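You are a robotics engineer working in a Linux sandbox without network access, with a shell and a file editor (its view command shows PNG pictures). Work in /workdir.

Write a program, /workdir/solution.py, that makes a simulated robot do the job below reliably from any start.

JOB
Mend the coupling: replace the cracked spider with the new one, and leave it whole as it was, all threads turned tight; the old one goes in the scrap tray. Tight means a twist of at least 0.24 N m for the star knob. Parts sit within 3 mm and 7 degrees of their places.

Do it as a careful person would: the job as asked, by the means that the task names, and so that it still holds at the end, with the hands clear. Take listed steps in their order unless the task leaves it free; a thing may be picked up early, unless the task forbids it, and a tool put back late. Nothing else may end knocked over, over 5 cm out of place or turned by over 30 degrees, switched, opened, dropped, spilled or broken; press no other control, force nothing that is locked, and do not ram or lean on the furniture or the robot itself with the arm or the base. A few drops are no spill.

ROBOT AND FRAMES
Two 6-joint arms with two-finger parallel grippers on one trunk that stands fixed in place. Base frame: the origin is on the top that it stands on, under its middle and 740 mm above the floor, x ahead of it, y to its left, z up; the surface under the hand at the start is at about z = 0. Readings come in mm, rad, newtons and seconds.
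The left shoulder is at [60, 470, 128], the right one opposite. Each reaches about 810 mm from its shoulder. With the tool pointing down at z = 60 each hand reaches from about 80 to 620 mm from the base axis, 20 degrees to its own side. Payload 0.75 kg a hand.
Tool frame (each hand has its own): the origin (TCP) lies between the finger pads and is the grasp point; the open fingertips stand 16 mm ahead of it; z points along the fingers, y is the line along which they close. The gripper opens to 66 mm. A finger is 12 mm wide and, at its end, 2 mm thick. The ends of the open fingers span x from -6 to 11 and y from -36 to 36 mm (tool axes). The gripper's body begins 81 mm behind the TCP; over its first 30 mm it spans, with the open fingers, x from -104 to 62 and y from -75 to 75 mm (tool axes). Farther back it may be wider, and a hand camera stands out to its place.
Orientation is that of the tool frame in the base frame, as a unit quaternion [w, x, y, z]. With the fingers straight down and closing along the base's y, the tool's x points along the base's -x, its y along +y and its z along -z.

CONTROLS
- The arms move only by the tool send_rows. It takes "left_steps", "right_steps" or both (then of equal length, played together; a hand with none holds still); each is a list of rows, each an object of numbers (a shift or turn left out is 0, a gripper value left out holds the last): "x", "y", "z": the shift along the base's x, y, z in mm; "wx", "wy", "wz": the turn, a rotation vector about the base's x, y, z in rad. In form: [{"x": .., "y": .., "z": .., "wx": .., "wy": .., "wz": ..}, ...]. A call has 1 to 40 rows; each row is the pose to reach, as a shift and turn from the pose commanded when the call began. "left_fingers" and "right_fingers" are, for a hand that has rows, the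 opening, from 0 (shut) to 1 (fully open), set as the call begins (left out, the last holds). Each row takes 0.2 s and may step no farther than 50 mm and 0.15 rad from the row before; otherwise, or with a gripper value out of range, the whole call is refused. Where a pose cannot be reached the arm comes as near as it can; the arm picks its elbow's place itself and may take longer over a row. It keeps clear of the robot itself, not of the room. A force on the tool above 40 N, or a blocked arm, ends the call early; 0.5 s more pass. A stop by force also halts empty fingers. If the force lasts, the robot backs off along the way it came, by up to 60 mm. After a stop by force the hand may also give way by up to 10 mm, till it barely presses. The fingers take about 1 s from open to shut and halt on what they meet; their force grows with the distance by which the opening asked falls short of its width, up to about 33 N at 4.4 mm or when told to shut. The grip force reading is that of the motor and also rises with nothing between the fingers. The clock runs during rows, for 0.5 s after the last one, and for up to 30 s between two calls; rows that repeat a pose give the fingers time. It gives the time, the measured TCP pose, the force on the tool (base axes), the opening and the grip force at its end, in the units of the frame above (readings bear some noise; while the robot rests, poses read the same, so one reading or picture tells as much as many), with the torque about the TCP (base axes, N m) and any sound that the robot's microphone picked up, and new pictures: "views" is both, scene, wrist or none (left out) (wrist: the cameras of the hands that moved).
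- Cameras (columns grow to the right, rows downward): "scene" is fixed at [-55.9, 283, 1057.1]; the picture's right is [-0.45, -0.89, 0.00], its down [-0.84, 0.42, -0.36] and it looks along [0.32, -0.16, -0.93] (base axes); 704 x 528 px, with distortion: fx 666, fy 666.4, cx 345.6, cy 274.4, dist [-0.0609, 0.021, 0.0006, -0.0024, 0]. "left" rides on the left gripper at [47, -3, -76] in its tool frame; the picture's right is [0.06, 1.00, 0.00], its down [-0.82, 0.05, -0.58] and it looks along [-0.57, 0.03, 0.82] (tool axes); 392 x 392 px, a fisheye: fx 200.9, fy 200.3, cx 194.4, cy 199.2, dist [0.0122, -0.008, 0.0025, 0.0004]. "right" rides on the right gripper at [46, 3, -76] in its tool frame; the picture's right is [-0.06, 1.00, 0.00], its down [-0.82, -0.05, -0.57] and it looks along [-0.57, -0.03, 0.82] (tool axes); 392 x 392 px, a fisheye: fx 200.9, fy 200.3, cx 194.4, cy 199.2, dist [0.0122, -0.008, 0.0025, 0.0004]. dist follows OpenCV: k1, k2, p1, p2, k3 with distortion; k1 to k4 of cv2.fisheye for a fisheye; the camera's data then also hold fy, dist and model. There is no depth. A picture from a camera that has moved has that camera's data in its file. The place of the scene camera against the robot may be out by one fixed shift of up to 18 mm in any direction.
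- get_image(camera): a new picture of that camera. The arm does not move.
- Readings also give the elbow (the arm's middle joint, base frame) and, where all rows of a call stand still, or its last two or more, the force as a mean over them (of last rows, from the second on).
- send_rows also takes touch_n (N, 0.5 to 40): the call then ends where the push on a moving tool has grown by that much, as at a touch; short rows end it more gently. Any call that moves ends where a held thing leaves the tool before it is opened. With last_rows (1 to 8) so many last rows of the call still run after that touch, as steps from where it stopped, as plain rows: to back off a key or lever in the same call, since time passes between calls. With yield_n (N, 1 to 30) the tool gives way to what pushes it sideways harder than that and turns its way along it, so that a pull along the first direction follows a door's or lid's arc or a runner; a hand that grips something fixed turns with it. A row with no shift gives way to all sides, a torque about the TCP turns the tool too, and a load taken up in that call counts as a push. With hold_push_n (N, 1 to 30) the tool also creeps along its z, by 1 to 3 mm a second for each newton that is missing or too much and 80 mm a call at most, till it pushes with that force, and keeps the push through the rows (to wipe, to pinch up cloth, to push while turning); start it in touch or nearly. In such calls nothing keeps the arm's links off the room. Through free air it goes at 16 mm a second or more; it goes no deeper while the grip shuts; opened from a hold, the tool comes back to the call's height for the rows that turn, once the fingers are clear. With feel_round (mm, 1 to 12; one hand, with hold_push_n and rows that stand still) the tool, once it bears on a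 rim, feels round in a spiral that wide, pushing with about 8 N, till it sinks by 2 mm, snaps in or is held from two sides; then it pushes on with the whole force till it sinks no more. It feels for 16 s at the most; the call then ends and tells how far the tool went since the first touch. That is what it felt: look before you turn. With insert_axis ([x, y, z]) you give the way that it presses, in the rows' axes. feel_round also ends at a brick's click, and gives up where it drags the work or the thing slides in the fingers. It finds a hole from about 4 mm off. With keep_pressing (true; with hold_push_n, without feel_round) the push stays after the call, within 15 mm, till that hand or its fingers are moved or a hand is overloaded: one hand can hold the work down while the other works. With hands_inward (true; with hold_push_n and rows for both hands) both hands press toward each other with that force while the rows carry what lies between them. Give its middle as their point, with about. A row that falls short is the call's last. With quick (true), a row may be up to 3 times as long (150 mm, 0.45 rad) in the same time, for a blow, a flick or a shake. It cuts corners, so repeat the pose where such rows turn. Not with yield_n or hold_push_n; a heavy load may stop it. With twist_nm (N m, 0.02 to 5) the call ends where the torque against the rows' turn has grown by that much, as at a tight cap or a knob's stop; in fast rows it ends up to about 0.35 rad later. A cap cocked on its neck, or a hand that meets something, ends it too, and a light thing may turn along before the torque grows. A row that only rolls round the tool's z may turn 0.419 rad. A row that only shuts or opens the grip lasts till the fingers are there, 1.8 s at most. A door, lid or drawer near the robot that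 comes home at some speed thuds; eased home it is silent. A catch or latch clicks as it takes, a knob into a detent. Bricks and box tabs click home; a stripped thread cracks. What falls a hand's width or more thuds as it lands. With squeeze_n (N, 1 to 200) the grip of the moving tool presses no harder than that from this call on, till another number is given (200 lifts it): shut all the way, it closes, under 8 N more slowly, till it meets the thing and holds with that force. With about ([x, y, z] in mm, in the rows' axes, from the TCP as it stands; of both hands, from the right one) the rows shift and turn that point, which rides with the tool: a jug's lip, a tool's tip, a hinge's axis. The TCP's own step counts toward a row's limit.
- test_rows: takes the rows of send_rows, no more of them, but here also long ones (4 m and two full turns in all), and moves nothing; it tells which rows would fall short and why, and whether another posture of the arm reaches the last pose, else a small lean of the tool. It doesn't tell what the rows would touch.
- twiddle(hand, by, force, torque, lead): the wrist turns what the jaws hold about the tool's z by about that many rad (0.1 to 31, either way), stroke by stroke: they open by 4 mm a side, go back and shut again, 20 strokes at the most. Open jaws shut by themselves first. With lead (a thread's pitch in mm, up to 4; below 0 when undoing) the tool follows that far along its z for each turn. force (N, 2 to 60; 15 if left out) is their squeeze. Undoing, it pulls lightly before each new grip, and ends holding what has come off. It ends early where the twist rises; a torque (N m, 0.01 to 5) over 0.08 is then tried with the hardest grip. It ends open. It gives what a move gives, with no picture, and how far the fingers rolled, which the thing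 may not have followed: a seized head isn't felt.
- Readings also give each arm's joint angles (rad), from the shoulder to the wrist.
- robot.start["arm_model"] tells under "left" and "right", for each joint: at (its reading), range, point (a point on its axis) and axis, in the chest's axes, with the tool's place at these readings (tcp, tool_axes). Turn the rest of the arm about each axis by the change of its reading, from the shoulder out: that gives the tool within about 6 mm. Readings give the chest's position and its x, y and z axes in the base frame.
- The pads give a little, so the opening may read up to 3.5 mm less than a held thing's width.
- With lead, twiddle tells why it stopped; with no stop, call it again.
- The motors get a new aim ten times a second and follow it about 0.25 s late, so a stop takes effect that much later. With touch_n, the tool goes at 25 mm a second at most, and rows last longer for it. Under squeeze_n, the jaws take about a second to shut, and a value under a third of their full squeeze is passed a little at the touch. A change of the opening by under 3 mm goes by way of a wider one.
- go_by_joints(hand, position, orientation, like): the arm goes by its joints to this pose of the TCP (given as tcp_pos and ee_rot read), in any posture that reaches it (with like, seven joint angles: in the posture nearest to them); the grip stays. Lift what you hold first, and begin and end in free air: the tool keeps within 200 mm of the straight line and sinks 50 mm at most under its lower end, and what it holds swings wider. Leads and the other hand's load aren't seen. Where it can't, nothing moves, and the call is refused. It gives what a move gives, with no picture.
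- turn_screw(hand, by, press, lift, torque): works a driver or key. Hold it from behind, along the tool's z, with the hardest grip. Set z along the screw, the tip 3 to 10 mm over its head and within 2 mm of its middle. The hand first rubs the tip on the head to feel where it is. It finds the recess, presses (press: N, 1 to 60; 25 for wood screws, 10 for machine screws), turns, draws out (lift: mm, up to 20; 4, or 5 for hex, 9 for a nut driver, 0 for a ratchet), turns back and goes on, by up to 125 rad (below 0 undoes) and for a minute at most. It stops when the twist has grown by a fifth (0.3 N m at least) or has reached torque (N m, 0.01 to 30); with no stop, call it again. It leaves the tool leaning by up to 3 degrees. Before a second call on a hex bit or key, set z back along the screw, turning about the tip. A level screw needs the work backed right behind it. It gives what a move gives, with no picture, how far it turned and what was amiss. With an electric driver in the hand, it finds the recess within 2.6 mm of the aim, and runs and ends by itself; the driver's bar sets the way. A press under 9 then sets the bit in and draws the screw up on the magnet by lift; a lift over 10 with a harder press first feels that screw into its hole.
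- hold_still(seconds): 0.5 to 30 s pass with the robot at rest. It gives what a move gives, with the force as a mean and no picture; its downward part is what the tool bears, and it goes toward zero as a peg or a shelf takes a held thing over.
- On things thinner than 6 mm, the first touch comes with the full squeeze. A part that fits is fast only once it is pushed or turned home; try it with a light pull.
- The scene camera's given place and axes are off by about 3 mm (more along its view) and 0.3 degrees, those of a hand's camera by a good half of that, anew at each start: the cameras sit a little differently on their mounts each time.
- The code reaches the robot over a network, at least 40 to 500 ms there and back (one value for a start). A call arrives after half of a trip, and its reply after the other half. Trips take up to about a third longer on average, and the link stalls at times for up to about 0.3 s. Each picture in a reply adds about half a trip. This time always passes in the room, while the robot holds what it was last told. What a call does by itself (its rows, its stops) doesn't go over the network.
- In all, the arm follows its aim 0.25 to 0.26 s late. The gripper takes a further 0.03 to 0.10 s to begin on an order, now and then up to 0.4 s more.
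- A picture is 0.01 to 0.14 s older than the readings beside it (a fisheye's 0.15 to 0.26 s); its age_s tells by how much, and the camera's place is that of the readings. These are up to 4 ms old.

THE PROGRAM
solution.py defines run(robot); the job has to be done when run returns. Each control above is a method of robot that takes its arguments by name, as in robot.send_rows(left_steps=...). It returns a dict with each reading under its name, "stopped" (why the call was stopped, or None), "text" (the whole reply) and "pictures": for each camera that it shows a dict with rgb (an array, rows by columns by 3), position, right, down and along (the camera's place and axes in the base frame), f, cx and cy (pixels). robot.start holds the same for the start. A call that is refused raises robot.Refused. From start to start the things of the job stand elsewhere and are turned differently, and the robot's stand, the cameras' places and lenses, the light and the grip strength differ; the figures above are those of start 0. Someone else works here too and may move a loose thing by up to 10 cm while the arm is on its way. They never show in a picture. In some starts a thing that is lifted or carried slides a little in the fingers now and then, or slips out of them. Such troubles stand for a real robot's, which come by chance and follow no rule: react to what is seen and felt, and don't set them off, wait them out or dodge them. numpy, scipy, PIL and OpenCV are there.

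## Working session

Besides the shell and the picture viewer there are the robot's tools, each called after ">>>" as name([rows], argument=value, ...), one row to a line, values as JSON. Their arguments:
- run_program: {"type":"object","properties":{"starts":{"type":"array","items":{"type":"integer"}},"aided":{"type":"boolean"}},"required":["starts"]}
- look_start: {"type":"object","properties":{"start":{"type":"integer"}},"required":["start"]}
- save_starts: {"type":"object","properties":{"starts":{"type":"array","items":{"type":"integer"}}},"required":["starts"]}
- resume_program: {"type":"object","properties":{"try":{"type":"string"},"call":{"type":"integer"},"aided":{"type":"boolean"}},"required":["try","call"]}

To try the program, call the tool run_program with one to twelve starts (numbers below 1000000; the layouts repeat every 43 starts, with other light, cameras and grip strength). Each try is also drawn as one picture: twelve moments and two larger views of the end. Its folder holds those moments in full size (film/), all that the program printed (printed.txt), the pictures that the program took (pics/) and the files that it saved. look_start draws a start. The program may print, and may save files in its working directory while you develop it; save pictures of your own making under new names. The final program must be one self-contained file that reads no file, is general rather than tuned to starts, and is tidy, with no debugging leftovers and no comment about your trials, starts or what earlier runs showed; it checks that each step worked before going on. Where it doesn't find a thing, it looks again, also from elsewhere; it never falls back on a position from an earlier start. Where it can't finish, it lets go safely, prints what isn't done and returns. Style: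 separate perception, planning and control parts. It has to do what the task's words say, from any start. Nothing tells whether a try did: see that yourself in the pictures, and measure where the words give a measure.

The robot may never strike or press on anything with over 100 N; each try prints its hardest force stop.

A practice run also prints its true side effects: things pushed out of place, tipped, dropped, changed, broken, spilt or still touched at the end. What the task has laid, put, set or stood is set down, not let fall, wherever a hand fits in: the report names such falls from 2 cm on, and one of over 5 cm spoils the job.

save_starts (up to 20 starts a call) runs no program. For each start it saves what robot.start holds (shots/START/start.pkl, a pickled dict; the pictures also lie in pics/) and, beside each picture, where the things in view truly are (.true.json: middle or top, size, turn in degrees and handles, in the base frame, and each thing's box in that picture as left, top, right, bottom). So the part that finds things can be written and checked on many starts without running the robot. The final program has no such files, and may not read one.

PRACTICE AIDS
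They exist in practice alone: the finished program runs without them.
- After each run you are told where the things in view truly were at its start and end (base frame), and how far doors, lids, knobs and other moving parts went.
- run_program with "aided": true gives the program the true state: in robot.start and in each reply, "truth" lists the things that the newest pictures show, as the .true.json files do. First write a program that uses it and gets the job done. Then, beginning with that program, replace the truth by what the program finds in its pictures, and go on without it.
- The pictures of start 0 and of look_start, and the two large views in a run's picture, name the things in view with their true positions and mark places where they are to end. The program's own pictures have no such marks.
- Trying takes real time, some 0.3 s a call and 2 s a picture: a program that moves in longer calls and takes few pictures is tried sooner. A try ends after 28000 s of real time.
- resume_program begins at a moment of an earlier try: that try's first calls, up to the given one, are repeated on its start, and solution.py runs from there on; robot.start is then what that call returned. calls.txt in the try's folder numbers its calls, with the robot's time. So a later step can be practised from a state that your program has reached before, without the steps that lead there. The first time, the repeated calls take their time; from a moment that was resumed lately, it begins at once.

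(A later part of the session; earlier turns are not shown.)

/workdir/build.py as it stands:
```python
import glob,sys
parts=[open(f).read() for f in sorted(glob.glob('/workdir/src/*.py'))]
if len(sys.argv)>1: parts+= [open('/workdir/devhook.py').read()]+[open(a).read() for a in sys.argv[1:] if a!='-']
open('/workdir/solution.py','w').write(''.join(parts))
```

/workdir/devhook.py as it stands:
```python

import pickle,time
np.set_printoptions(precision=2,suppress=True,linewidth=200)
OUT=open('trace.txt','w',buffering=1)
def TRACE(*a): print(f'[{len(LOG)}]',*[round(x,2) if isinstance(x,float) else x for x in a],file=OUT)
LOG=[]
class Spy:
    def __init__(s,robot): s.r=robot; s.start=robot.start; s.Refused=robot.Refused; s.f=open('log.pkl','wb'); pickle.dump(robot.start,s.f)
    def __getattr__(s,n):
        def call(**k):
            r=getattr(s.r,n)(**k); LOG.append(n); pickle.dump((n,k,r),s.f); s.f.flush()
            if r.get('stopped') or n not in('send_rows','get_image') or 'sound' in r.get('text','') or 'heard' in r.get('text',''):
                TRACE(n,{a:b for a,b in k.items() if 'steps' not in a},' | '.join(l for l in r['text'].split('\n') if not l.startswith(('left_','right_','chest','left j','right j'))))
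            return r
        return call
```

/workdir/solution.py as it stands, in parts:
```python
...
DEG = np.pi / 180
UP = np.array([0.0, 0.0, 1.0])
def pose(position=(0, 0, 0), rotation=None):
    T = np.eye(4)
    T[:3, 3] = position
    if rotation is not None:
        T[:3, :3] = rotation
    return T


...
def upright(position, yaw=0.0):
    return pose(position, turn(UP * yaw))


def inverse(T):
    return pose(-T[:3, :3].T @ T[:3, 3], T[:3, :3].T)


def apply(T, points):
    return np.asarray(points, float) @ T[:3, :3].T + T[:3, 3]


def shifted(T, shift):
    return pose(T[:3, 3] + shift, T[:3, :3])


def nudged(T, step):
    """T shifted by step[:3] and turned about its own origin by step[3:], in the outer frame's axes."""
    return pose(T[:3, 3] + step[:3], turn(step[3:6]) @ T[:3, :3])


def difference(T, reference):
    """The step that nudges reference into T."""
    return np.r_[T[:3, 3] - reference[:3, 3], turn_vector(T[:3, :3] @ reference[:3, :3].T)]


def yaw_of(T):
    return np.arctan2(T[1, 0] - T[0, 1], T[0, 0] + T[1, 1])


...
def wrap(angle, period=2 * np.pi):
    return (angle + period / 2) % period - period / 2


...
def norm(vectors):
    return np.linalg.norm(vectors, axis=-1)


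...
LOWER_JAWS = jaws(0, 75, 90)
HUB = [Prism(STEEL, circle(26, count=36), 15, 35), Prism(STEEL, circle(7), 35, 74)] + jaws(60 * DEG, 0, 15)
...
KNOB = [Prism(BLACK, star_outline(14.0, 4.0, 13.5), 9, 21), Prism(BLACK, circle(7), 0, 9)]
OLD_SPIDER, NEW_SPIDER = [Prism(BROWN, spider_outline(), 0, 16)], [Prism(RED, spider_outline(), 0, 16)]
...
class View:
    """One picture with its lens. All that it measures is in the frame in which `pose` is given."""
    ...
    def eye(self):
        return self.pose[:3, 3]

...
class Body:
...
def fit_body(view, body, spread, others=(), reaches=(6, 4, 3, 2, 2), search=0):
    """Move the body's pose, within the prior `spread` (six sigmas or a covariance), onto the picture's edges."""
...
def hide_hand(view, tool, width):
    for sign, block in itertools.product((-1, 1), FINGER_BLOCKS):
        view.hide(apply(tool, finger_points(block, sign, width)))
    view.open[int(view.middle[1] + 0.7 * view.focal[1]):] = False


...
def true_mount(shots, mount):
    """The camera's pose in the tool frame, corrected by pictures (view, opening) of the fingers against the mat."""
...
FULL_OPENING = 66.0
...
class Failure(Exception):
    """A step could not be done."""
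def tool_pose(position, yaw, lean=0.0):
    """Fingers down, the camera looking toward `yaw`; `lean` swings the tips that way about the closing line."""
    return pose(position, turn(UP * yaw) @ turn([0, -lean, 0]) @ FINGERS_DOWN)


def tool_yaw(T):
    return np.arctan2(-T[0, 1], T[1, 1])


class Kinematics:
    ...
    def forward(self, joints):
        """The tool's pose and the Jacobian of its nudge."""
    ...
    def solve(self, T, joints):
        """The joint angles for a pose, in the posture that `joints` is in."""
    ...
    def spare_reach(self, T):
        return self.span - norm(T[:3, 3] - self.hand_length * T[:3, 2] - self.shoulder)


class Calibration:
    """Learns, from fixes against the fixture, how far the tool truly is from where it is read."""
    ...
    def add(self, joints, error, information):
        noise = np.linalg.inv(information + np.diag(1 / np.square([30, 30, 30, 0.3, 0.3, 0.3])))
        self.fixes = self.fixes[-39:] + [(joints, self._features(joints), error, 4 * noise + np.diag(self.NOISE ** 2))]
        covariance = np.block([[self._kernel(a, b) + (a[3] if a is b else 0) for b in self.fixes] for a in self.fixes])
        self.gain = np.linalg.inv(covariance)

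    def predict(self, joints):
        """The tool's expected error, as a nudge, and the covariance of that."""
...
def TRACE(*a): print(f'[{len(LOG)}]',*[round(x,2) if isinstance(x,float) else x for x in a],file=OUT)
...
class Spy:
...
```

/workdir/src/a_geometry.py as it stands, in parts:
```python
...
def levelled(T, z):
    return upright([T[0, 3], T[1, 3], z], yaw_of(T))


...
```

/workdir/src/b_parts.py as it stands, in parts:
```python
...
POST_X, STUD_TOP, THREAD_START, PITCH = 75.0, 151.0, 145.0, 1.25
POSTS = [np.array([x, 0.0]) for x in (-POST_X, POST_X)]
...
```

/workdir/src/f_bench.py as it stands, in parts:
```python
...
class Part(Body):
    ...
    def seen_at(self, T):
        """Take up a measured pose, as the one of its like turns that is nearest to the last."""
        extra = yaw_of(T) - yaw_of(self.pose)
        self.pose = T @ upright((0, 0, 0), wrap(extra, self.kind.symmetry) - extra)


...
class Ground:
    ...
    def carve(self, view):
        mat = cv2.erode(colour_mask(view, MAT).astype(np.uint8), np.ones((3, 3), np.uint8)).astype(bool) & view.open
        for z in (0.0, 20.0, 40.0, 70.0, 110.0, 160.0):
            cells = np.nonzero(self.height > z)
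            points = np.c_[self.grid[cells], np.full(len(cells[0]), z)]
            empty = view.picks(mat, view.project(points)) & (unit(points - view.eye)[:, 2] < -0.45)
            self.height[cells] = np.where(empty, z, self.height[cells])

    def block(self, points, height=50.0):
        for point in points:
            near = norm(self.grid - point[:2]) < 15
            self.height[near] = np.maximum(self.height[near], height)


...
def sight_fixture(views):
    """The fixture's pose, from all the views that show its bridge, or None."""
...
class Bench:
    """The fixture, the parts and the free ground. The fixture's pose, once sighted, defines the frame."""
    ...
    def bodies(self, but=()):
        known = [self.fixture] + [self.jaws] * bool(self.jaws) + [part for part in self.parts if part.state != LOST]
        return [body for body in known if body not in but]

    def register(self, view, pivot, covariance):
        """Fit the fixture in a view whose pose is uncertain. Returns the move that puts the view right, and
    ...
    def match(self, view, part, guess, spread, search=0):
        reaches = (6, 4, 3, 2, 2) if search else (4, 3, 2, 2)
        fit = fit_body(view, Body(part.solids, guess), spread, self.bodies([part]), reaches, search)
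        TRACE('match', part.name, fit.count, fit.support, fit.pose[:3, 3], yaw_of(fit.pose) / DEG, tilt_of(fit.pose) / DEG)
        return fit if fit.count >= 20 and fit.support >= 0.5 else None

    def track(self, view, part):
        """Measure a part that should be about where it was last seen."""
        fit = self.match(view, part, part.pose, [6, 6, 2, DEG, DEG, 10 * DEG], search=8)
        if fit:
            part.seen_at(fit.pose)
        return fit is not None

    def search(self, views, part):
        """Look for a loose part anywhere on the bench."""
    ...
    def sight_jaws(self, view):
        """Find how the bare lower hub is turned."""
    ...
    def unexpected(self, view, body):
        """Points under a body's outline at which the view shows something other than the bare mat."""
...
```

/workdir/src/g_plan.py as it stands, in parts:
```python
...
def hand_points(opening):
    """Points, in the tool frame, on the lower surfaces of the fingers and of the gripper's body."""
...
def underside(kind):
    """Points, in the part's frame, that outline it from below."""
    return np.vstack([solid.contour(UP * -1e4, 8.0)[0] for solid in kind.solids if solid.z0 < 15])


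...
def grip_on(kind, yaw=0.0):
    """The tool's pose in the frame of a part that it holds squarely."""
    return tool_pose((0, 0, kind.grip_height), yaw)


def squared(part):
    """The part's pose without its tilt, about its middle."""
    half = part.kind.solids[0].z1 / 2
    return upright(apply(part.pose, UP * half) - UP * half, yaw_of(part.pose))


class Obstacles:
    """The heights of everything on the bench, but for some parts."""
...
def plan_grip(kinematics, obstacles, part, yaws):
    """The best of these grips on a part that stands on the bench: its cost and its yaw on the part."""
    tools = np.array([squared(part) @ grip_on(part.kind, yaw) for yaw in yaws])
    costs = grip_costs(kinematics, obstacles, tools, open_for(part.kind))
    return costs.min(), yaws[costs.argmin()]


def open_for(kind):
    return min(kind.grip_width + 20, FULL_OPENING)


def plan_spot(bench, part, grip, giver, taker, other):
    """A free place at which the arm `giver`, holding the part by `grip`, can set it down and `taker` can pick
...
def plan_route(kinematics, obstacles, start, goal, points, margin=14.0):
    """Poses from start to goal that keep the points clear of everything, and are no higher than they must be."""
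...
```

```bash
cd /workdir && cat > src/h_arm.py <<'EOF'


# ======================================================================================
# Control, part 1: the motions of one arm.
# ======================================================================================

ROW_SHIFT, ROW_TURN, ROW_ROLL = 30.0, 0.14, 0.41
FRICTION = np.array([4.0, 12.5, 9.0, 8.0, 4.0, 4.5]) / 1000   # how far each joint trails its command
DROOP = 2.4e-5                                                # of a joint under gravity, for each mm of its lever


class Mishap(Failure):
    """A step went wrong in a way that another try may put right."""


@dataclass
class Shot:
    picture: dict
    reading: np.ndarray
    joints: np.ndarray
    width: float


def line(start, end, shift=ROW_SHIFT, angle=ROW_TURN):
    step = difference(end, start)
    count = max(1, int(np.ceil(max(norm(step[:3]) / shift, norm(step[3:]) / angle) - 1e-6)))
    return [nudged(start, step * (k + 1) / count) for k in range(count)]


class Arm:
    """Goals and `aim` are true poses of the tool; `command` and `reading` are in the robot's own, slightly wrong, terms."""

    def __init__(self, robot, side):
        start = robot.start
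        self.robot, self.side = robot, side
        self.kinematics = Kinematics(start["arm_model"][side], pose(start["chest position"], np.array(start["chest axes"]).T))
        self.calibration = Calibration(self.kinematics)
        self.read(start)
        self.command = self.aim = tool_pose(self.reading[:3, 3], tool_yaw(self.reading))
        self.trim, self.lag = np.zeros(6), np.zeros(6)
        self.mount = self.stated_mount = inverse(self.reading) @ View(start["pictures"][side]).pose
        self.part, self.grip, self.resting = None, None, False

    def read(self, reply):
        w, x, y, z = reply[self.side + "_ee_rot"]
        self.reading = pose(reply[self.side + "_tcp_pos"], Rotation.from_quat([x, y, z, w]).as_matrix())
        self.joints = np.array(reply[self.side + "_joint angles"])[self.kinematics.moving]
        self.width = reply[self.side + "_width"]
        self.force = np.array(reply[self.side + "_wrist_force"])
        self.twist = reply[self.side + "_torque"][2]
        self.reply = reply

    @property
    def tool(self):
        return nudged(self.reading, self.calibration.predict(self.joints)[0])

    def shot(self):
        self.play([self.command], views="wrist")
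        picture = self.reply["pictures"][self.side]
        self.reading = pose(self.reading[:3, 3], View(picture).pose[:3, :3] @ self.stated_mount[:3, :3].T)
        return Shot(picture, self.reading, self.joints, self.width)

    def play(self, poses, opening=None, may_stop=False, **options):
        """Send commanded poses as rows. Returns why the call was stopped, where that is allowed."""
        if opening is not None:
            options[self.side + "_fingers"] = float(np.clip(opening / FULL_OPENING, 0, 1))
        self.resting = False
        for first in range(0, len(poses), 40):
            chunk = poses[first:first + 40]
            rows = [dict(zip(("x", "y", "z", "wx", "wy", "wz"), map(float, difference(T, self.command)))) for T in chunk]
            self.read(self.robot.send_rows(**{self.side + "_steps": rows}, **options))
            stopped = self.reply["stopped"]
            self.command = self.reading if stopped else chunk[-1]
            if stopped:
                self.aim = self.tool
                if not may_stop:
                    raise Mishap(f"the {self.side} arm was stopped: {stopped}")
                return stopped
        return None

    def resync(self):
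        """Make sure of the commanded pose by giving it outright. Only in free air."""
        x, y, z, w = map(float, Rotation.from_matrix(self.command[:3, :3]).as_quat())
        self.read(self.robot.go_by_joints(hand=self.side, position=self.command[:3, 3].tolist(), orientation=[w, x, y, z]))

    def joints_for(self, goal):
        """The joint readings at which the tool is truly at goal."""
        joints = self.kinematics.solve(goal, self.joints)
        return self.kinematics.solve(nudged(goal, -self.calibration.predict(joints)[0]), joints)

    def command_for(self, joints):
        return self.kinematics.forward(joints + self.trim + DROOP * self.kinematics.forward(joints)[1][2])[0]

    def follow(self, path, opening=None):
        """Go along true poses through free air."""
        if norm(difference(path[-1], self.aim)[:2]) > 60:
            self.trim = np.zeros(6)
        first = difference(self.command, self.tool)
        last = difference(self.command_for(self.joints_for(path[-1])), path[-1])
        rows = [self.command]
        for share, T in zip(np.linspace(0, 1, len(path) + 1)[1:], path):
            rows += line(rows[-1], nudged(T, first * (1 - share) + last * share))
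        self.aim, self.lag = path[-1], np.zeros(6)
        self.play(rows[1:], opening)

    def settle(self, goal, tolerance=0.5, tries=4, rise=7.0):
        """Come down on goal from a little above. Each joint arrives from the side from which a further
        descent will drive it, so its friction always lags alike and can be aimed off."""
        joints = self.joints_for(goal)
        J = self.kinematics.forward(joints)[1]
        sinking = np.linalg.solve(J, [0, 0, -1, 0, 0, 0])
        sense = np.where(np.abs(sinking) > 2e-4, np.sign(sinking), 1.0)
        sense[3] = -sense[0] * np.sign(J[:3, 0] @ J[:3, 3])
        run_up = sense * np.maximum(np.abs(sinking) * rise, 2.4 * FRICTION)
        self.aim, self.lag = goal, sense * FRICTION
        for _ in range(tries):
            rows = [self.command_for(joints + self.lag - run_up * share) for share in (1, 1, 0.55, 0.25, 0.08, 0, 0)]
            self.play(line(self.command, rows[0], 12.0) + rows[1:])
            miss = difference(goal, self.tool)
            TRACE('settle', miss[:3], miss[3:] / DEG, self.trim * 1000)
            if norm(miss[:2]) < tolerance and abs(miss[2]) < 1.5 + tolerance and norm(miss[3:]) < (0.4 + 0.5 * tolerance) * DEG:
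                return True
            self.trim = np.clip(self.trim + 0.8 * np.linalg.solve(J, miss), -0.035, 0.035)
        return False

    def glide(self, shift, step=3.0, **options):
        """Shift the aim along a straight line, leading each joint by its friction."""
        goal = shifted(self.aim, shift)
        way = [self.joints_for(T) for T in (self.aim, *line(self.aim, goal, step))]
        moves = way[-1] - way[0]
        self.lag = np.where(np.abs(moves) > 2e-4 * norm(np.array(shift)), np.sign(moves) * FRICTION, self.lag)
        rows = [self.command_for(joints + self.lag) for joints in way]
        self.aim = goal
        return self.play(line(self.command, rows[0]) + rows[1:], **options)

    def sink(self, depth, push=4.0):
        """Go straight down by up to `depth`. Returns whether the tool came to bear on something first."""
        behind = self.tool[2, 3] - self.aim[2, 3]
        for step in np.diff(np.linspace(0, depth, 1 + int(np.ceil(depth / 3.5)))):
            stopped = self.glide(-UP * step, 1.8, may_stop=True)
            TRACE('  sink', self.tool[:3, 3], difference(self.tool, self.aim)[:3], self.force)
            if stopped or self.tool[2, 3] - self.aim[2, 3] - behind > push:
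                return True
        return False

    def set_fingers(self, opening):
        self.play([self.command] * 2, opening)

    def roll(self, angle, step=ROW_ROLL, opening=None, wait=0, **options):
        """Turn the wrist alone, anticlockwise seen from above, after `wait` rows for the fingers."""
        count = max(1, int(np.ceil(abs(angle) / step)))
        shares = [0] * wait + [(k + 1) / count for k in range(count)]
        self.aim = self.aim @ upright((0, 0, 0), -angle)
        return self.play([self.command @ upright((0, 0, 0), -angle * share) for share in shares], opening, **options)
EOF
cat > src/i_job.py <<'EOF'


# ======================================================================================
# Control, part 2: looking, picking up, setting down and fitting.
# ======================================================================================

REST = (230.0, 440.0, 290.0)
LOOKOUTS = [((200, 300, 280), 0), ((170, 170, 260), -40), ((230, 170, 250), -95), ((170, 190, 260), 80)]


def mirrored(arm, position, yaw=0.0):
    """A pose given for the left arm, on this arm's side."""
    sign = np.sign(arm.kinematics.shoulder[1])
    return tool_pose(np.multiply(position, (1, sign, 1)), sign * yaw * DEG)


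def hand_view(arm, shot):
    view = View(shot.picture)
    tool = nudged(shot.reading, arm.calibration.predict(shot.joints)[0])
    view.pose = tool @ arm.mount
    hide_hand(view, tool, shot.width)
    return view


class Worker:
    def __init__(self, robot):
        self.robot, self.bench = robot, None
        self.arms = [Arm(robot, side) for side in ("left", "right")]

    def other(self, arm):
        return self.arms[arm is self.arms[0]]

    # ---- looking ----

    def survey(self):
        """Look over the bench with all cameras, and find the fixture, the new spider and the tray."""
        for arm in self.arms:
            arm.follow([mirrored(arm, REST)], FULL_OPENING)
        shots = []
        for arm in self.arms:
            arm.resync()
            own = []
            for position, yaw in LOOKOUTS:
                arm.follow([mirrored(arm, position, yaw)])
                own.append(arm.shot())
            arm.follow([mirrored(arm, REST)])
            arm.resting = True
            arm.mount, quality = true_mount([(View(shot.picture), shot.width) for shot in own], arm.stated_mount)
            TRACE('mount', quality, (arm.mount - arm.stated_mount)[:3, 3])
            shots += [(arm, shot) for shot in own]
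        fixture = sight_fixture([hand_view(arm, shot) for arm, shot in shots])
        if fixture is None:
            raise Failure("the coupling was not found")
        TRACE('F', fixture[:3, 3], yaw_of(fixture) / DEG)
        self.bench = Bench(fixture)
        for arm, shot in shots:
            self.learn(arm, shot)
        views = [hand_view(arm, shot) for arm, shot in shots] + self.overview()
        for view in views:
            self.bench.ground.carve(view)
        for part in (self.bench.new_spider, self.bench.tray):
            if not self.bench.search(views, part):
                self.hunt(part)

    def overview(self):
        """The scene camera's view, if the fixture shows well enough in it to put its pose right."""
        view = View(self.robot.get_image(camera="scene")["pictures"]["scene"])
        found = self.bench.register(view, self.bench.fixture.pose[:3, 3], np.diag(np.square([8, 8, 8, 0.003, 0.003, 0.015])))
        if found:
            view.pose = found[0] @ view.pose
        return [view] if found else []

    def learn(self, arm, shot):
        """Calibrate the arm on what this shot shows of the fixture."""
        error, covariance = arm.calibration.predict(shot.joints)
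        tool = nudged(shot.reading, error)
        if arm.part:
            arm.part.pose = tool @ arm.grip
        found = self.bench.register(hand_view(arm, shot), tool[:3, 3], covariance)
        if found:
            arm.calibration.add(shot.joints, difference(found[0] @ tool, shot.reading), found[1].information)

    def look(self, arm):
        """Take a picture, and learn from it where the hand is and how it holds its part."""
        shot = arm.shot()
        self.learn(arm, shot)
        view = hand_view(arm, shot)
        self.bench.ground.carve(view)
        if arm.part:
            self.check_grip(arm, view)
        return view

    def check_grip(self, arm, view, fresh=False):
        part, tool = arm.part, arm.tool
        if abs(arm.width - part.kind.grip_width) > 7:
            part.state, arm.part = LOST, None
            raise Mishap(f"the {part.name} is not in the fingers")
        part.pose = tool @ arm.grip
        axes = linalg.block_diag(tool[:3, :3], tool[:3, :3])
        firm, loose = (fit_body(view, part, axes @ np.diag(np.square(spread)) @ axes.T, self.bench.bodies([part]), pivot=tool[:3, 3], **options)
                       for spread, options in (([0.15, 0.15, 0.15, 0.004, 0.004, 0.004], dict(reaches=(3, 2, 2))),
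                                               ([2.5, 0.4, 2.5, 0.02, 0.08, 0.03], dict(search=9))))
        fit = loose if loose.count > firm.count * (1.0 if fresh else 1.15) else firm
        part.pose, arm.grip = fit.pose, inverse(tool) @ fit.pose
        TRACE('grip', part.name, firm.count, loose.count, fit.support, arm.grip[:3, 3], arm.grip[:2, 2] / DEG, tool_yaw(inverse(arm.grip)) / DEG, arm.width)

    def hunt(self, part):
        """Find a part that is not where it was, from as many sides as it takes."""
        part.state = LOST
        for arm in sorted(self.arms, key=lambda arm: arm.resting):
            for position, yaw in LOOKOUTS:
                self.travel(arm, mirrored(arm, position, yaw))
                if self.bench.search([self.look(arm)], part):
                    return
        raise Failure(f"the {part.name} was not found")

    def sight(self, arm, part):
        """Measure a part from where the hand is now. Returns how far it is from where it was thought to be."""
        before, view = part.pose, self.look(arm)
        if not self.bench.track(view, part) and not (part.state == LOOSE and self.bench.search([view], part)):
            part.state = LOST if part.state == LOOSE else part.state
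            raise Mishap(f"the {part.name} is not where it was")
        return norm(part.position - before[:3, 3]) + part.kind.radius * abs(wrap(yaw_of(part.pose) - yaw_of(before)))

    # ---- moving ----

    def travel(self, arm, goal, opening=None):
        if not self.other(arm).resting:
            self.rest(self.other(arm))
        self.route(arm, goal, opening)

    def route(self, arm, goal, opening=None):
        points = hand_points(max(arm.width, opening or 0))
        if arm.part:
            points = np.vstack([points, apply(arm.grip, underside(arm.part.kind))])
        arm.follow(plan_route(arm.kinematics, Obstacles(self.bench), arm.tool, goal, points), opening)

    def rest(self, arm):
        self.route(arm, mirrored(arm, REST))
        arm.resting = True

    def nearest_arm(self, position):
        return max(self.arms, key=lambda arm: arm.kinematics.spare_reach(tool_pose(position, 0)))

    def along_bridge(self, arm):
        """The tool's yaw for all work at the coupling's axis: its fingers then keep well away from the posts."""
        fixture = self.bench.fixture.pose
        azimuth = arm.kinematics.azimuth(fixture[:3, 3])
        return azimuth + wrap(yaw_of(fixture) - azimuth, np.pi)

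    # ---- handling ----

    def reach_for(self, arm, part, yaw):
        """Bring the open fingers round a part, following it by eye."""
        kind = part.kind

        def grip(rise=0.0):
            return shifted(squared(part) @ grip_on(kind, yaw), UP * rise)

        self.travel(arm, grip(HOVER), open_for(kind))
        if self.sight(arm, part) > 15:
            raise Mishap(f"the {part.name} has been moved")
        clear = kind.solids[0].z1 - kind.grip_height + 16 + 6
        arm.settle(grip(clear), 1.5, 3)
        if self.sight(arm, part) > 8:
            raise Mishap(f"the {part.name} has been moved")
        for _ in range(3):
            arm.settle(grip(), 0.6)
            if self.sight(arm, part) > 8:
                raise Mishap(f"the {part.name} has been moved")
            miss = difference(grip(), arm.tool)
            TRACE('at grip', miss[:3], miss[3:] / DEG)
            if norm(miss[:2]) < 0.9 and abs(miss[2]) < 2.5:
                break

    def clasp(self, arm, part):
        grip = inverse(arm.tool) @ part.pose
        arm.play([arm.command] * 5, 0)
        TRACE('clasp', part.name, arm.width, arm.force)
        if abs(arm.width - part.kind.grip_width) > 4:
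            arm.set_fingers(open_for(part.kind))
            raise Mishap(f"the fingers did not close rightly on the {part.name}")
        grip[1, 3] -= apply(grip, UP * (part.kind.grip_height - 14))[1]
        arm.grip, arm.aim = grip, arm.tool

    def lift(self, arm, part, height):
        arm.part, part.state = part, HELD
        arm.glide(UP * height)
        TRACE('lifted', difference(arm.tool, arm.aim)[:3], arm.force)
        shot = arm.shot()
        self.learn(arm, shot)
        self.check_grip(arm, hand_view(arm, shot), fresh=True)

    def pick_up(self, arm, part, yaw):
        height = part.kind.entry + 10 if part.state == SEATED else 20
        self.reach_for(arm, part, yaw)
        self.clasp(arm, part)
        self.lift(arm, part, height)

    def let_go(self, arm, state):
        part, arm.part = arm.part, None
        part.pose, part.state = arm.tool @ arm.grip, state
        arm.aim = arm.tool
        arm.glide(UP * 0.01, opening=None)
        arm.play([arm.command] * 3, min(part.kind.grip_width + 14, FULL_OPENING))

    def set_down(self, arm, place):
        """Stand the held part at this place, and see that it stands."""
        part = arm.part
        self.travel(arm, shifted(place @ inverse(arm.grip), UP * HOVER))
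        odd = self.bench.unexpected(self.look(arm), Part(part.name, part.kind, place))
        if len(odd):
            self.bench.ground.block(odd)
            raise Mishap(f"the place for the {part.name} is not free")
        arm.settle(shifted(place @ inverse(arm.grip), UP * 7), 2.5, 2)
        arm.sink(14, 3.0)
        self.let_go(arm, LOOSE)
        part.pose = levelled(part.pose, place[2, 3])
        arm.glide(UP * HOVER, 6.0)
        self.sight(arm, part)

    def park(self, arm, taker=None):
        place = plan_spot(self.bench, arm.part, arm.grip, arm.kinematics, (taker or arm).kinematics, self.other(arm).kinematics)
        if place is None:
            raise Failure(f"there is no free place for the {arm.part.name}")
        self.set_down(arm, place)

    def fetch(self, arm, part, yaws):
        """Get a loose part into this hand by one of these grips, with the other arm's help if it lies too far."""
        for _ in range(4):
            if part.state == LOST:
                self.hunt(part)
            if arm.part is part:
                return
            helper = self.other(arm)
            if helper.part is not part:
                obstacles = Obstacles(self.bench, [part])
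                cost, yaw = plan_grip(arm.kinematics, obstacles, part, yaws)
                helper_cost, helper_yaw = plan_grip(helper.kinematics, obstacles, part, part.kind.grip_yaws)
                TRACE('fetch', part.name, cost, helper_cost)
                if not np.isfinite(min(cost, helper_cost)):
                    raise Failure(f"neither hand can get at the {part.name}")
                if cost < helper_cost + 3:
                    return self.pick_up(arm, part, yaw)
                self.pick_up(helper, part, helper_yaw)
            self.park(helper, arm)

    def offer(self, arm, seat, yaw, depth=0.0):
        """Line the held part up over its seat, the tool turned near to `yaw`, and lower it.
        Returns how far above the seat it came to bear."""
        part, kind = arm.part, arm.part.kind

        def goal(rise):
            tool = seat @ inverse(arm.grip)
            extra = wrap(tool_yaw(tool) - yaw)
            return shifted(seat @ upright((0, 0, 0), wrap(extra, kind.symmetry) - extra) @ inverse(arm.grip), UP * rise)

        self.travel(arm, goal(kind.entry + 22))
        self.look(arm)
        for _ in range(3):
            arm.settle(goal(kind.entry + 4), 0.4, 5)
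            self.look(arm)
            miss = difference(goal(kind.entry + 4), arm.tool)
            TRACE('over seat', miss[:3], miss[3:] / DEG)
            if norm(miss[:2]) < 0.5 and norm(miss[3:]) < 0.8 * DEG:
                break
        arm.aim = shifted(goal(kind.entry + 4), UP * 0)
        arm.sink(kind.entry + 4 + 8)
        height = (arm.tool @ arm.grip)[2, 3] - seat[2, 3]
        TRACE('offered', part.name, height)
        return height
EOF
cat > exp5.py <<'EOF'
def tr(w,a,name):
    for t in a.reply.get('truth',[]) or []:
        if t['name']==name and 'centre' in t: TRACE('   TRUTH',name,t['centre'],t['yaw'],t['tilt'],t['foot_top_z'])
def unscrew(w,knob):
    arm=w.nearest_arm(knob.position+UP*60); az=arm.kinematics.azimuth(knob.position)
    r0=wrap(yaw_of(knob.pose)-az+128*DEG,60*DEG)-128*DEG; yaw=az+r0-yaw_of(knob.pose)
    w.reach_for(arm,knob,yaw); at=knob.position.copy(); turned=0
    for i in range(12):
        w.clasp(arm,knob); stroke=ROLL_LIMIT-arm.kinematics.roll(arm.tool)
        if i==0:
            for k in range(6): arm.roll(0.03); TRACE('break',arm.twist,arm.joints[-1])
            stroke-=.18; turned+=.18
        arm.roll(stroke); turned+=stroke; foot=KNOB.seat_height+PITCH*turned/2/np.pi; TRACE('stroke',i,foot,arm.tool[:3,3],arm.twist,arm.force)
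        if foot>THREAD_START-1.5:
            z=arm.tool[2,3]; arm.aim=arm.tool; arm.glide(UP*8,4); TRACE('pull',arm.tool[2,3]-z,arm.force)
            if arm.tool[2,3]-z>4: w.lift(arm,knob,14); return arm
            arm.glide(-UP*8,4)
        arm.roll(-300*DEG,opening=46,wait=2)
        knob.pose=upright([*at[:2],foot],tool_yaw(arm.tool)); G=knob.pose@grip_on(KNOB); miss=difference(G,arm.tool); TRACE('back',miss[:3])
        if norm(miss[:2])>1.5 or abs(miss[2])>2.5: arm.settle(G,1,2)
def screw(w,knob,at):
    seat=w.bench.seat(KNOB,at); arm=w.nearest_arm(seat[:3,3]+UP*60); az=arm.kinematics.azimuth(seat[:3,3])
    w.fetch(arm,knob,KNOB.grip_yaws); seat=upright(seat[:3,3],az+150*DEG); 
    g=arm.grip; arm.grip=pose(g[:3,3],inverse(tool_pose((0,0,0),tool_yaw(inverse(g))))[:3,:3]); 
    seat=upright(seat[:3,3],az+150*DEG-tool_yaw(inverse(arm.grip)))
    h=w.offer(arm,seat,az+150*DEG); arm.shot(); tr(w,arm,'star knob')
    if h>11: raise Failure('knob not on')
    turned=0
    for i in range(12):
        stroke=ROLL_LIMIT+arm.kinematics.roll(arm.tool)
        st=arm.roll(-stroke,0.41 if i<5 else .12,twist_nm=0.15,may_stop=True); TRACE('stroke',i,arm.tool[:3,3],arm.twist,arm.force,arm.joints[-1],st); arm.shot(); tr(w,arm,'star knob')
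        if st:
            for k in range(12):
                arm.roll(-.015); TRACE('tight',arm.twist,arm.joints[-1],arm.width)
                if abs(arm.twist)>.45: break
            arm.shot(); tr(w,arm,'star knob'); arm.roll(.03); arm.part=None; knob.state=SEATED; knob.pose=upright(seat[:3,3],tool_yaw(arm.tool)); arm.set_fingers(50); arm.aim=arm.tool; arm.glide(UP*40,6); w.look(arm); tr(w,arm,'star knob'); return
        arm.part=None; knob.state=SEATED
        arm.roll(300*DEG,opening=46,wait=2)
        knob.pose=upright([*seat[:2,3],THREAD_START-i],tool_yaw(arm.tool)); arm.settle(knob.pose@grip_on(KNOB),1,2)
        w.clasp(arm,knob)
def run(robot):
    import traceback
    robot=Spy(robot); w=Worker(robot)
    try:
        w.survey(); b=w.bench
        for k in b.knobs: w.park(unscrew(w,k))
        arm=w.nearest_arm(b.bridge.position); yaw=w.along_bridge(arm); gy=yaw-yaw_of(b.fixture.pose)
        for p in (b.bridge,b.hub):
            w.pick_up(arm,p,gy); w.park(arm); tr(w,arm,'cracked spider')
        w.travel(arm,tool_pose(b.old_spider.position+UP*90,yaw)); v=w.look(arm); f=b.match(v,b.old_spider,b.old_spider.pose,[1.5,1.5,5,.15,.15,.1],6); b.old_spider.seen_at(f.pose)
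        w.pick_up(arm,b.old_spider,gy); w.park(arm)
        w.travel(arm,tool_pose(b.seat(HUB)[:3,3]+UP*75,yaw)); d,s=b.sight_jaws(w.look(arm)); TRACE('jaw',d/DEG,s)
        d=round(d/60/DEG)*60*DEG; b.jaws=Body(LOWER_JAWS,b.seat(NEW_SPIDER)@upright((0,0,0),d)); b.hub.pose=b.hub.pose@upright((0,0,0),d)
        for p,n in ((b.new_spider,'new spider'),(b.hub,'upper hub'),(b.bridge,'bearing bridge')):
            seat=b.seat(p.kind); w.fetch(arm,p,yaw-yaw_of(seat)+np.arange(0,6.2,p.kind.symmetry)); tr(w,arm,n)
            h=w.offer(arm,seat,yaw); arm.shot(); tr(w,arm,n); w.let_go(arm,SEATED); arm.glide(UP*40,6); w.sight(arm,p); tr(w,arm,n)
            if h>2.5: raise Failure('stuck')
        for k,at in zip(b.knobs,POSTS): screw(w,k,at)
        for a in w.arms: w.rest(a)
    except Exception:
        TRACE(traceback.format_exc()); print(traceback.format_exc()[-200:])
EOF
python3 build.py exp5.py && python3 -c "import ast;ast.parse(open('solution.py').read())"
```

```text
(no output)
```

>>> run_program(starts=[0,21], aided=true)

```text
start 0: the program ran to its end; ended at 386 s after 174 calls; force stops 0; side effects: none; picture: runs/011_start0/film.png
truly, at the start (base frame, mm): new spider middle [340.0, 231.0, 8.0], turned 11.0 degrees; upper hub middle [245.0, 50.0, 114.0], turned -90.0 degrees; bearing bridge middle [245.0, 50.0, 131.0], turned -90.0 degrees; star knob middle [245.0, 125.0, 148.0], turned -90.0 degrees; star knob middle [245.0, -25.0, 148.0], turned -90.0 degrees; cracked spider middle [245.0, 50.0, 83.0], turned -90.0 degrees; scrap tray top [345.0, -200.0, 4.0], turned -94.0 degrees; scrap tray middle [345.0, -200.0, 15.0], turned -94.0 degrees; leaflet middle [525.0, 298.0, 133.0], turned -93.0 degrees; inner plate middle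 [305.0, -400.0, 16.0], turned -89.0 degrees; inner plate middle [365.0, -400.0, 16.0], turned -92.0 degrees; plate rest middle [365.0, -400.0, 7.0], turned -90.0 degrees
truly, at the end (base frame, mm): new spider middle [340.0, 231.0, 8.0], turned 11.0 degrees; upper hub middle [245.0, 50.0, 114.0], turned -90.0 degrees; bearing bridge middle [11.0, 211.0, 6.0], turned -92.0 degrees; star knob middle [108.0, 178.0, 11.0], turned -34.0 degrees; star knob middle [178.0, -169.0, 11.0], turned -2.0 degrees; cracked spider middle [245.0, 50.0, 83.0], turned -90.0 degrees; scrap tray top [345.0, -200.0, 4.0], turned -94.0 degrees; pin link middle [210.0, -505.0, 23.0], turned -93.0 degrees; scrap tray middle [345.0, -200.0, 15.0], turned -94.0 degrees; inner plate middle [305.0, -400.0, 16.0], turned -89.0 degrees; inner plate middle [365.0, -400.0, 16.0], turned -92.0 degrees; plate rest middle [365.0, -400.0, 7.0], turned -90.0 degrees; pin link middle [210.0, -635.0, 23.0], turned -86.0 degrees; inner plate middle [425.0, -400.0, 16.0], turned -89.0 degrees; bush link middle [415.0, -520.0, 14.0], turned -88.0 degrees; leaflet middle [525.0, 298.0, 133.0], turned -93.0 degrees
ht(arm, part) > 8:
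       ~~~~~~~~~~^^^^^^^^^^^
  File "solution.py", line 1260, in sight
    raise Mishap(f"the {part.name} is not where it was")
<run_path>.Mishap: the upper hub is not where it was

start 21: the program ran to its end; ended at 1187 s after 550 calls; force stops 1, the hardest at 40 N; side effects: none; picture: runs/011_start21/film.png
truly, at the start (base frame, mm): new spider middle [275.0, 211.0, 8.0], turned -63.0 degrees; upper hub middle [245.0, -50.0, 114.0], turned -90.0 degrees; bearing bridge middle [245.0, -50.0, 131.0], turned -90.0 degrees; star knob middle [245.0, 25.0, 148.0], turned -90.0 degrees; star knob middle [245.0, -125.0, 148.0], turned -90.0 degrees; cracked spider middle [245.0, -50.0, 83.0], turned -90.0 degrees; scrap tray top [345.0, -300.0, 4.0], turned -94.0 degrees; scrap tray middle [345.0, -300.0, 15.0], turned -94.0 degrees; leaflet middle [518.0, 121.0, 133.0], turned -82.0 degrees; inner plate middle [305.0, -500.0, 16.0], turned -89.0 degrees; inner plate middle [365.0, -500.0, 16.0], turned -92.0 degrees; plate rest middle [365.0, -500.0, 7.0], turned -90.0 degrees; inner plate middle [425.0, -500.0, 16.0], turned -89.0 degrees
truly, at the end (base frame, mm): new spider middle [245.0, -50.0, 83.0], turned 90.0 degrees; upper hub middle [245.0, -50.0, 114.0], turned -90.0 degrees; bearing bridge middle [245.0, -49.0, 131.0], turned -90.0 degrees; star knob middle [245.0, 25.0, 147.0], turned 125.0 degrees; star knob middle [245.0, -125.0, 147.0], turned 130.0 degrees; cracked spider middle [-9.0, -196.0, 8.0], turned -89.0 degrees; scrap tray top [345.0, -300.0, 4.0], turned -94.0 degrees; inner plate middle [305.0, -500.0, 16.0], turned -89.0 degrees; inner plate middle [365.0, -500.0, 16.0], turned -92.0 degrees; plate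 rest middle [365.0, -500.0, 7.0], turned -90.0 degrees; pin link middle [210.0, -605.0, 23.0], turned -93.0 degrees; scrap tray middle [345.0, -300.0, 15.0], turned -94.0 degrees; inner plate middle [425.0, -500.0, 16.0], turned -89.0 degrees; bush link middle [415.0, -620.0, 14.0], turned -88.0 degrees; pin link middle [210.0, -735.0, 23.0], turned -86.0 degrees
```

```bash
cd /workdir && git log --oneline | head -5 && ls && wc -l src/*.py exp5.py
```

```text
__pycache__
ba.py
build.py
crop.py
dev.py
dev0.py
devhook.py
exp1.py
exp2.py
exp3.py
exp4.py
exp5.py
exp_common.py
kin0.py
mont.py
old_f_arm.py
pics
poses009.pkl
poses009b.pkl
runs
shots
solution.py
src
start0
t1.py
t2.py
t3.py
t4.py
t5.py
t6.py
t7.py
v
  182 src/a_geometry.py
   77 src/b_parts.py
  215 src/c_edges.py
   62 src/d_hand.py
   61 src/e_find.py
  190 src/f_bench.py
  197 src/g_plan.py
  154 src/h_arm.py
  271 src/i_job.py
   61 exp5.py
 1470 total
```

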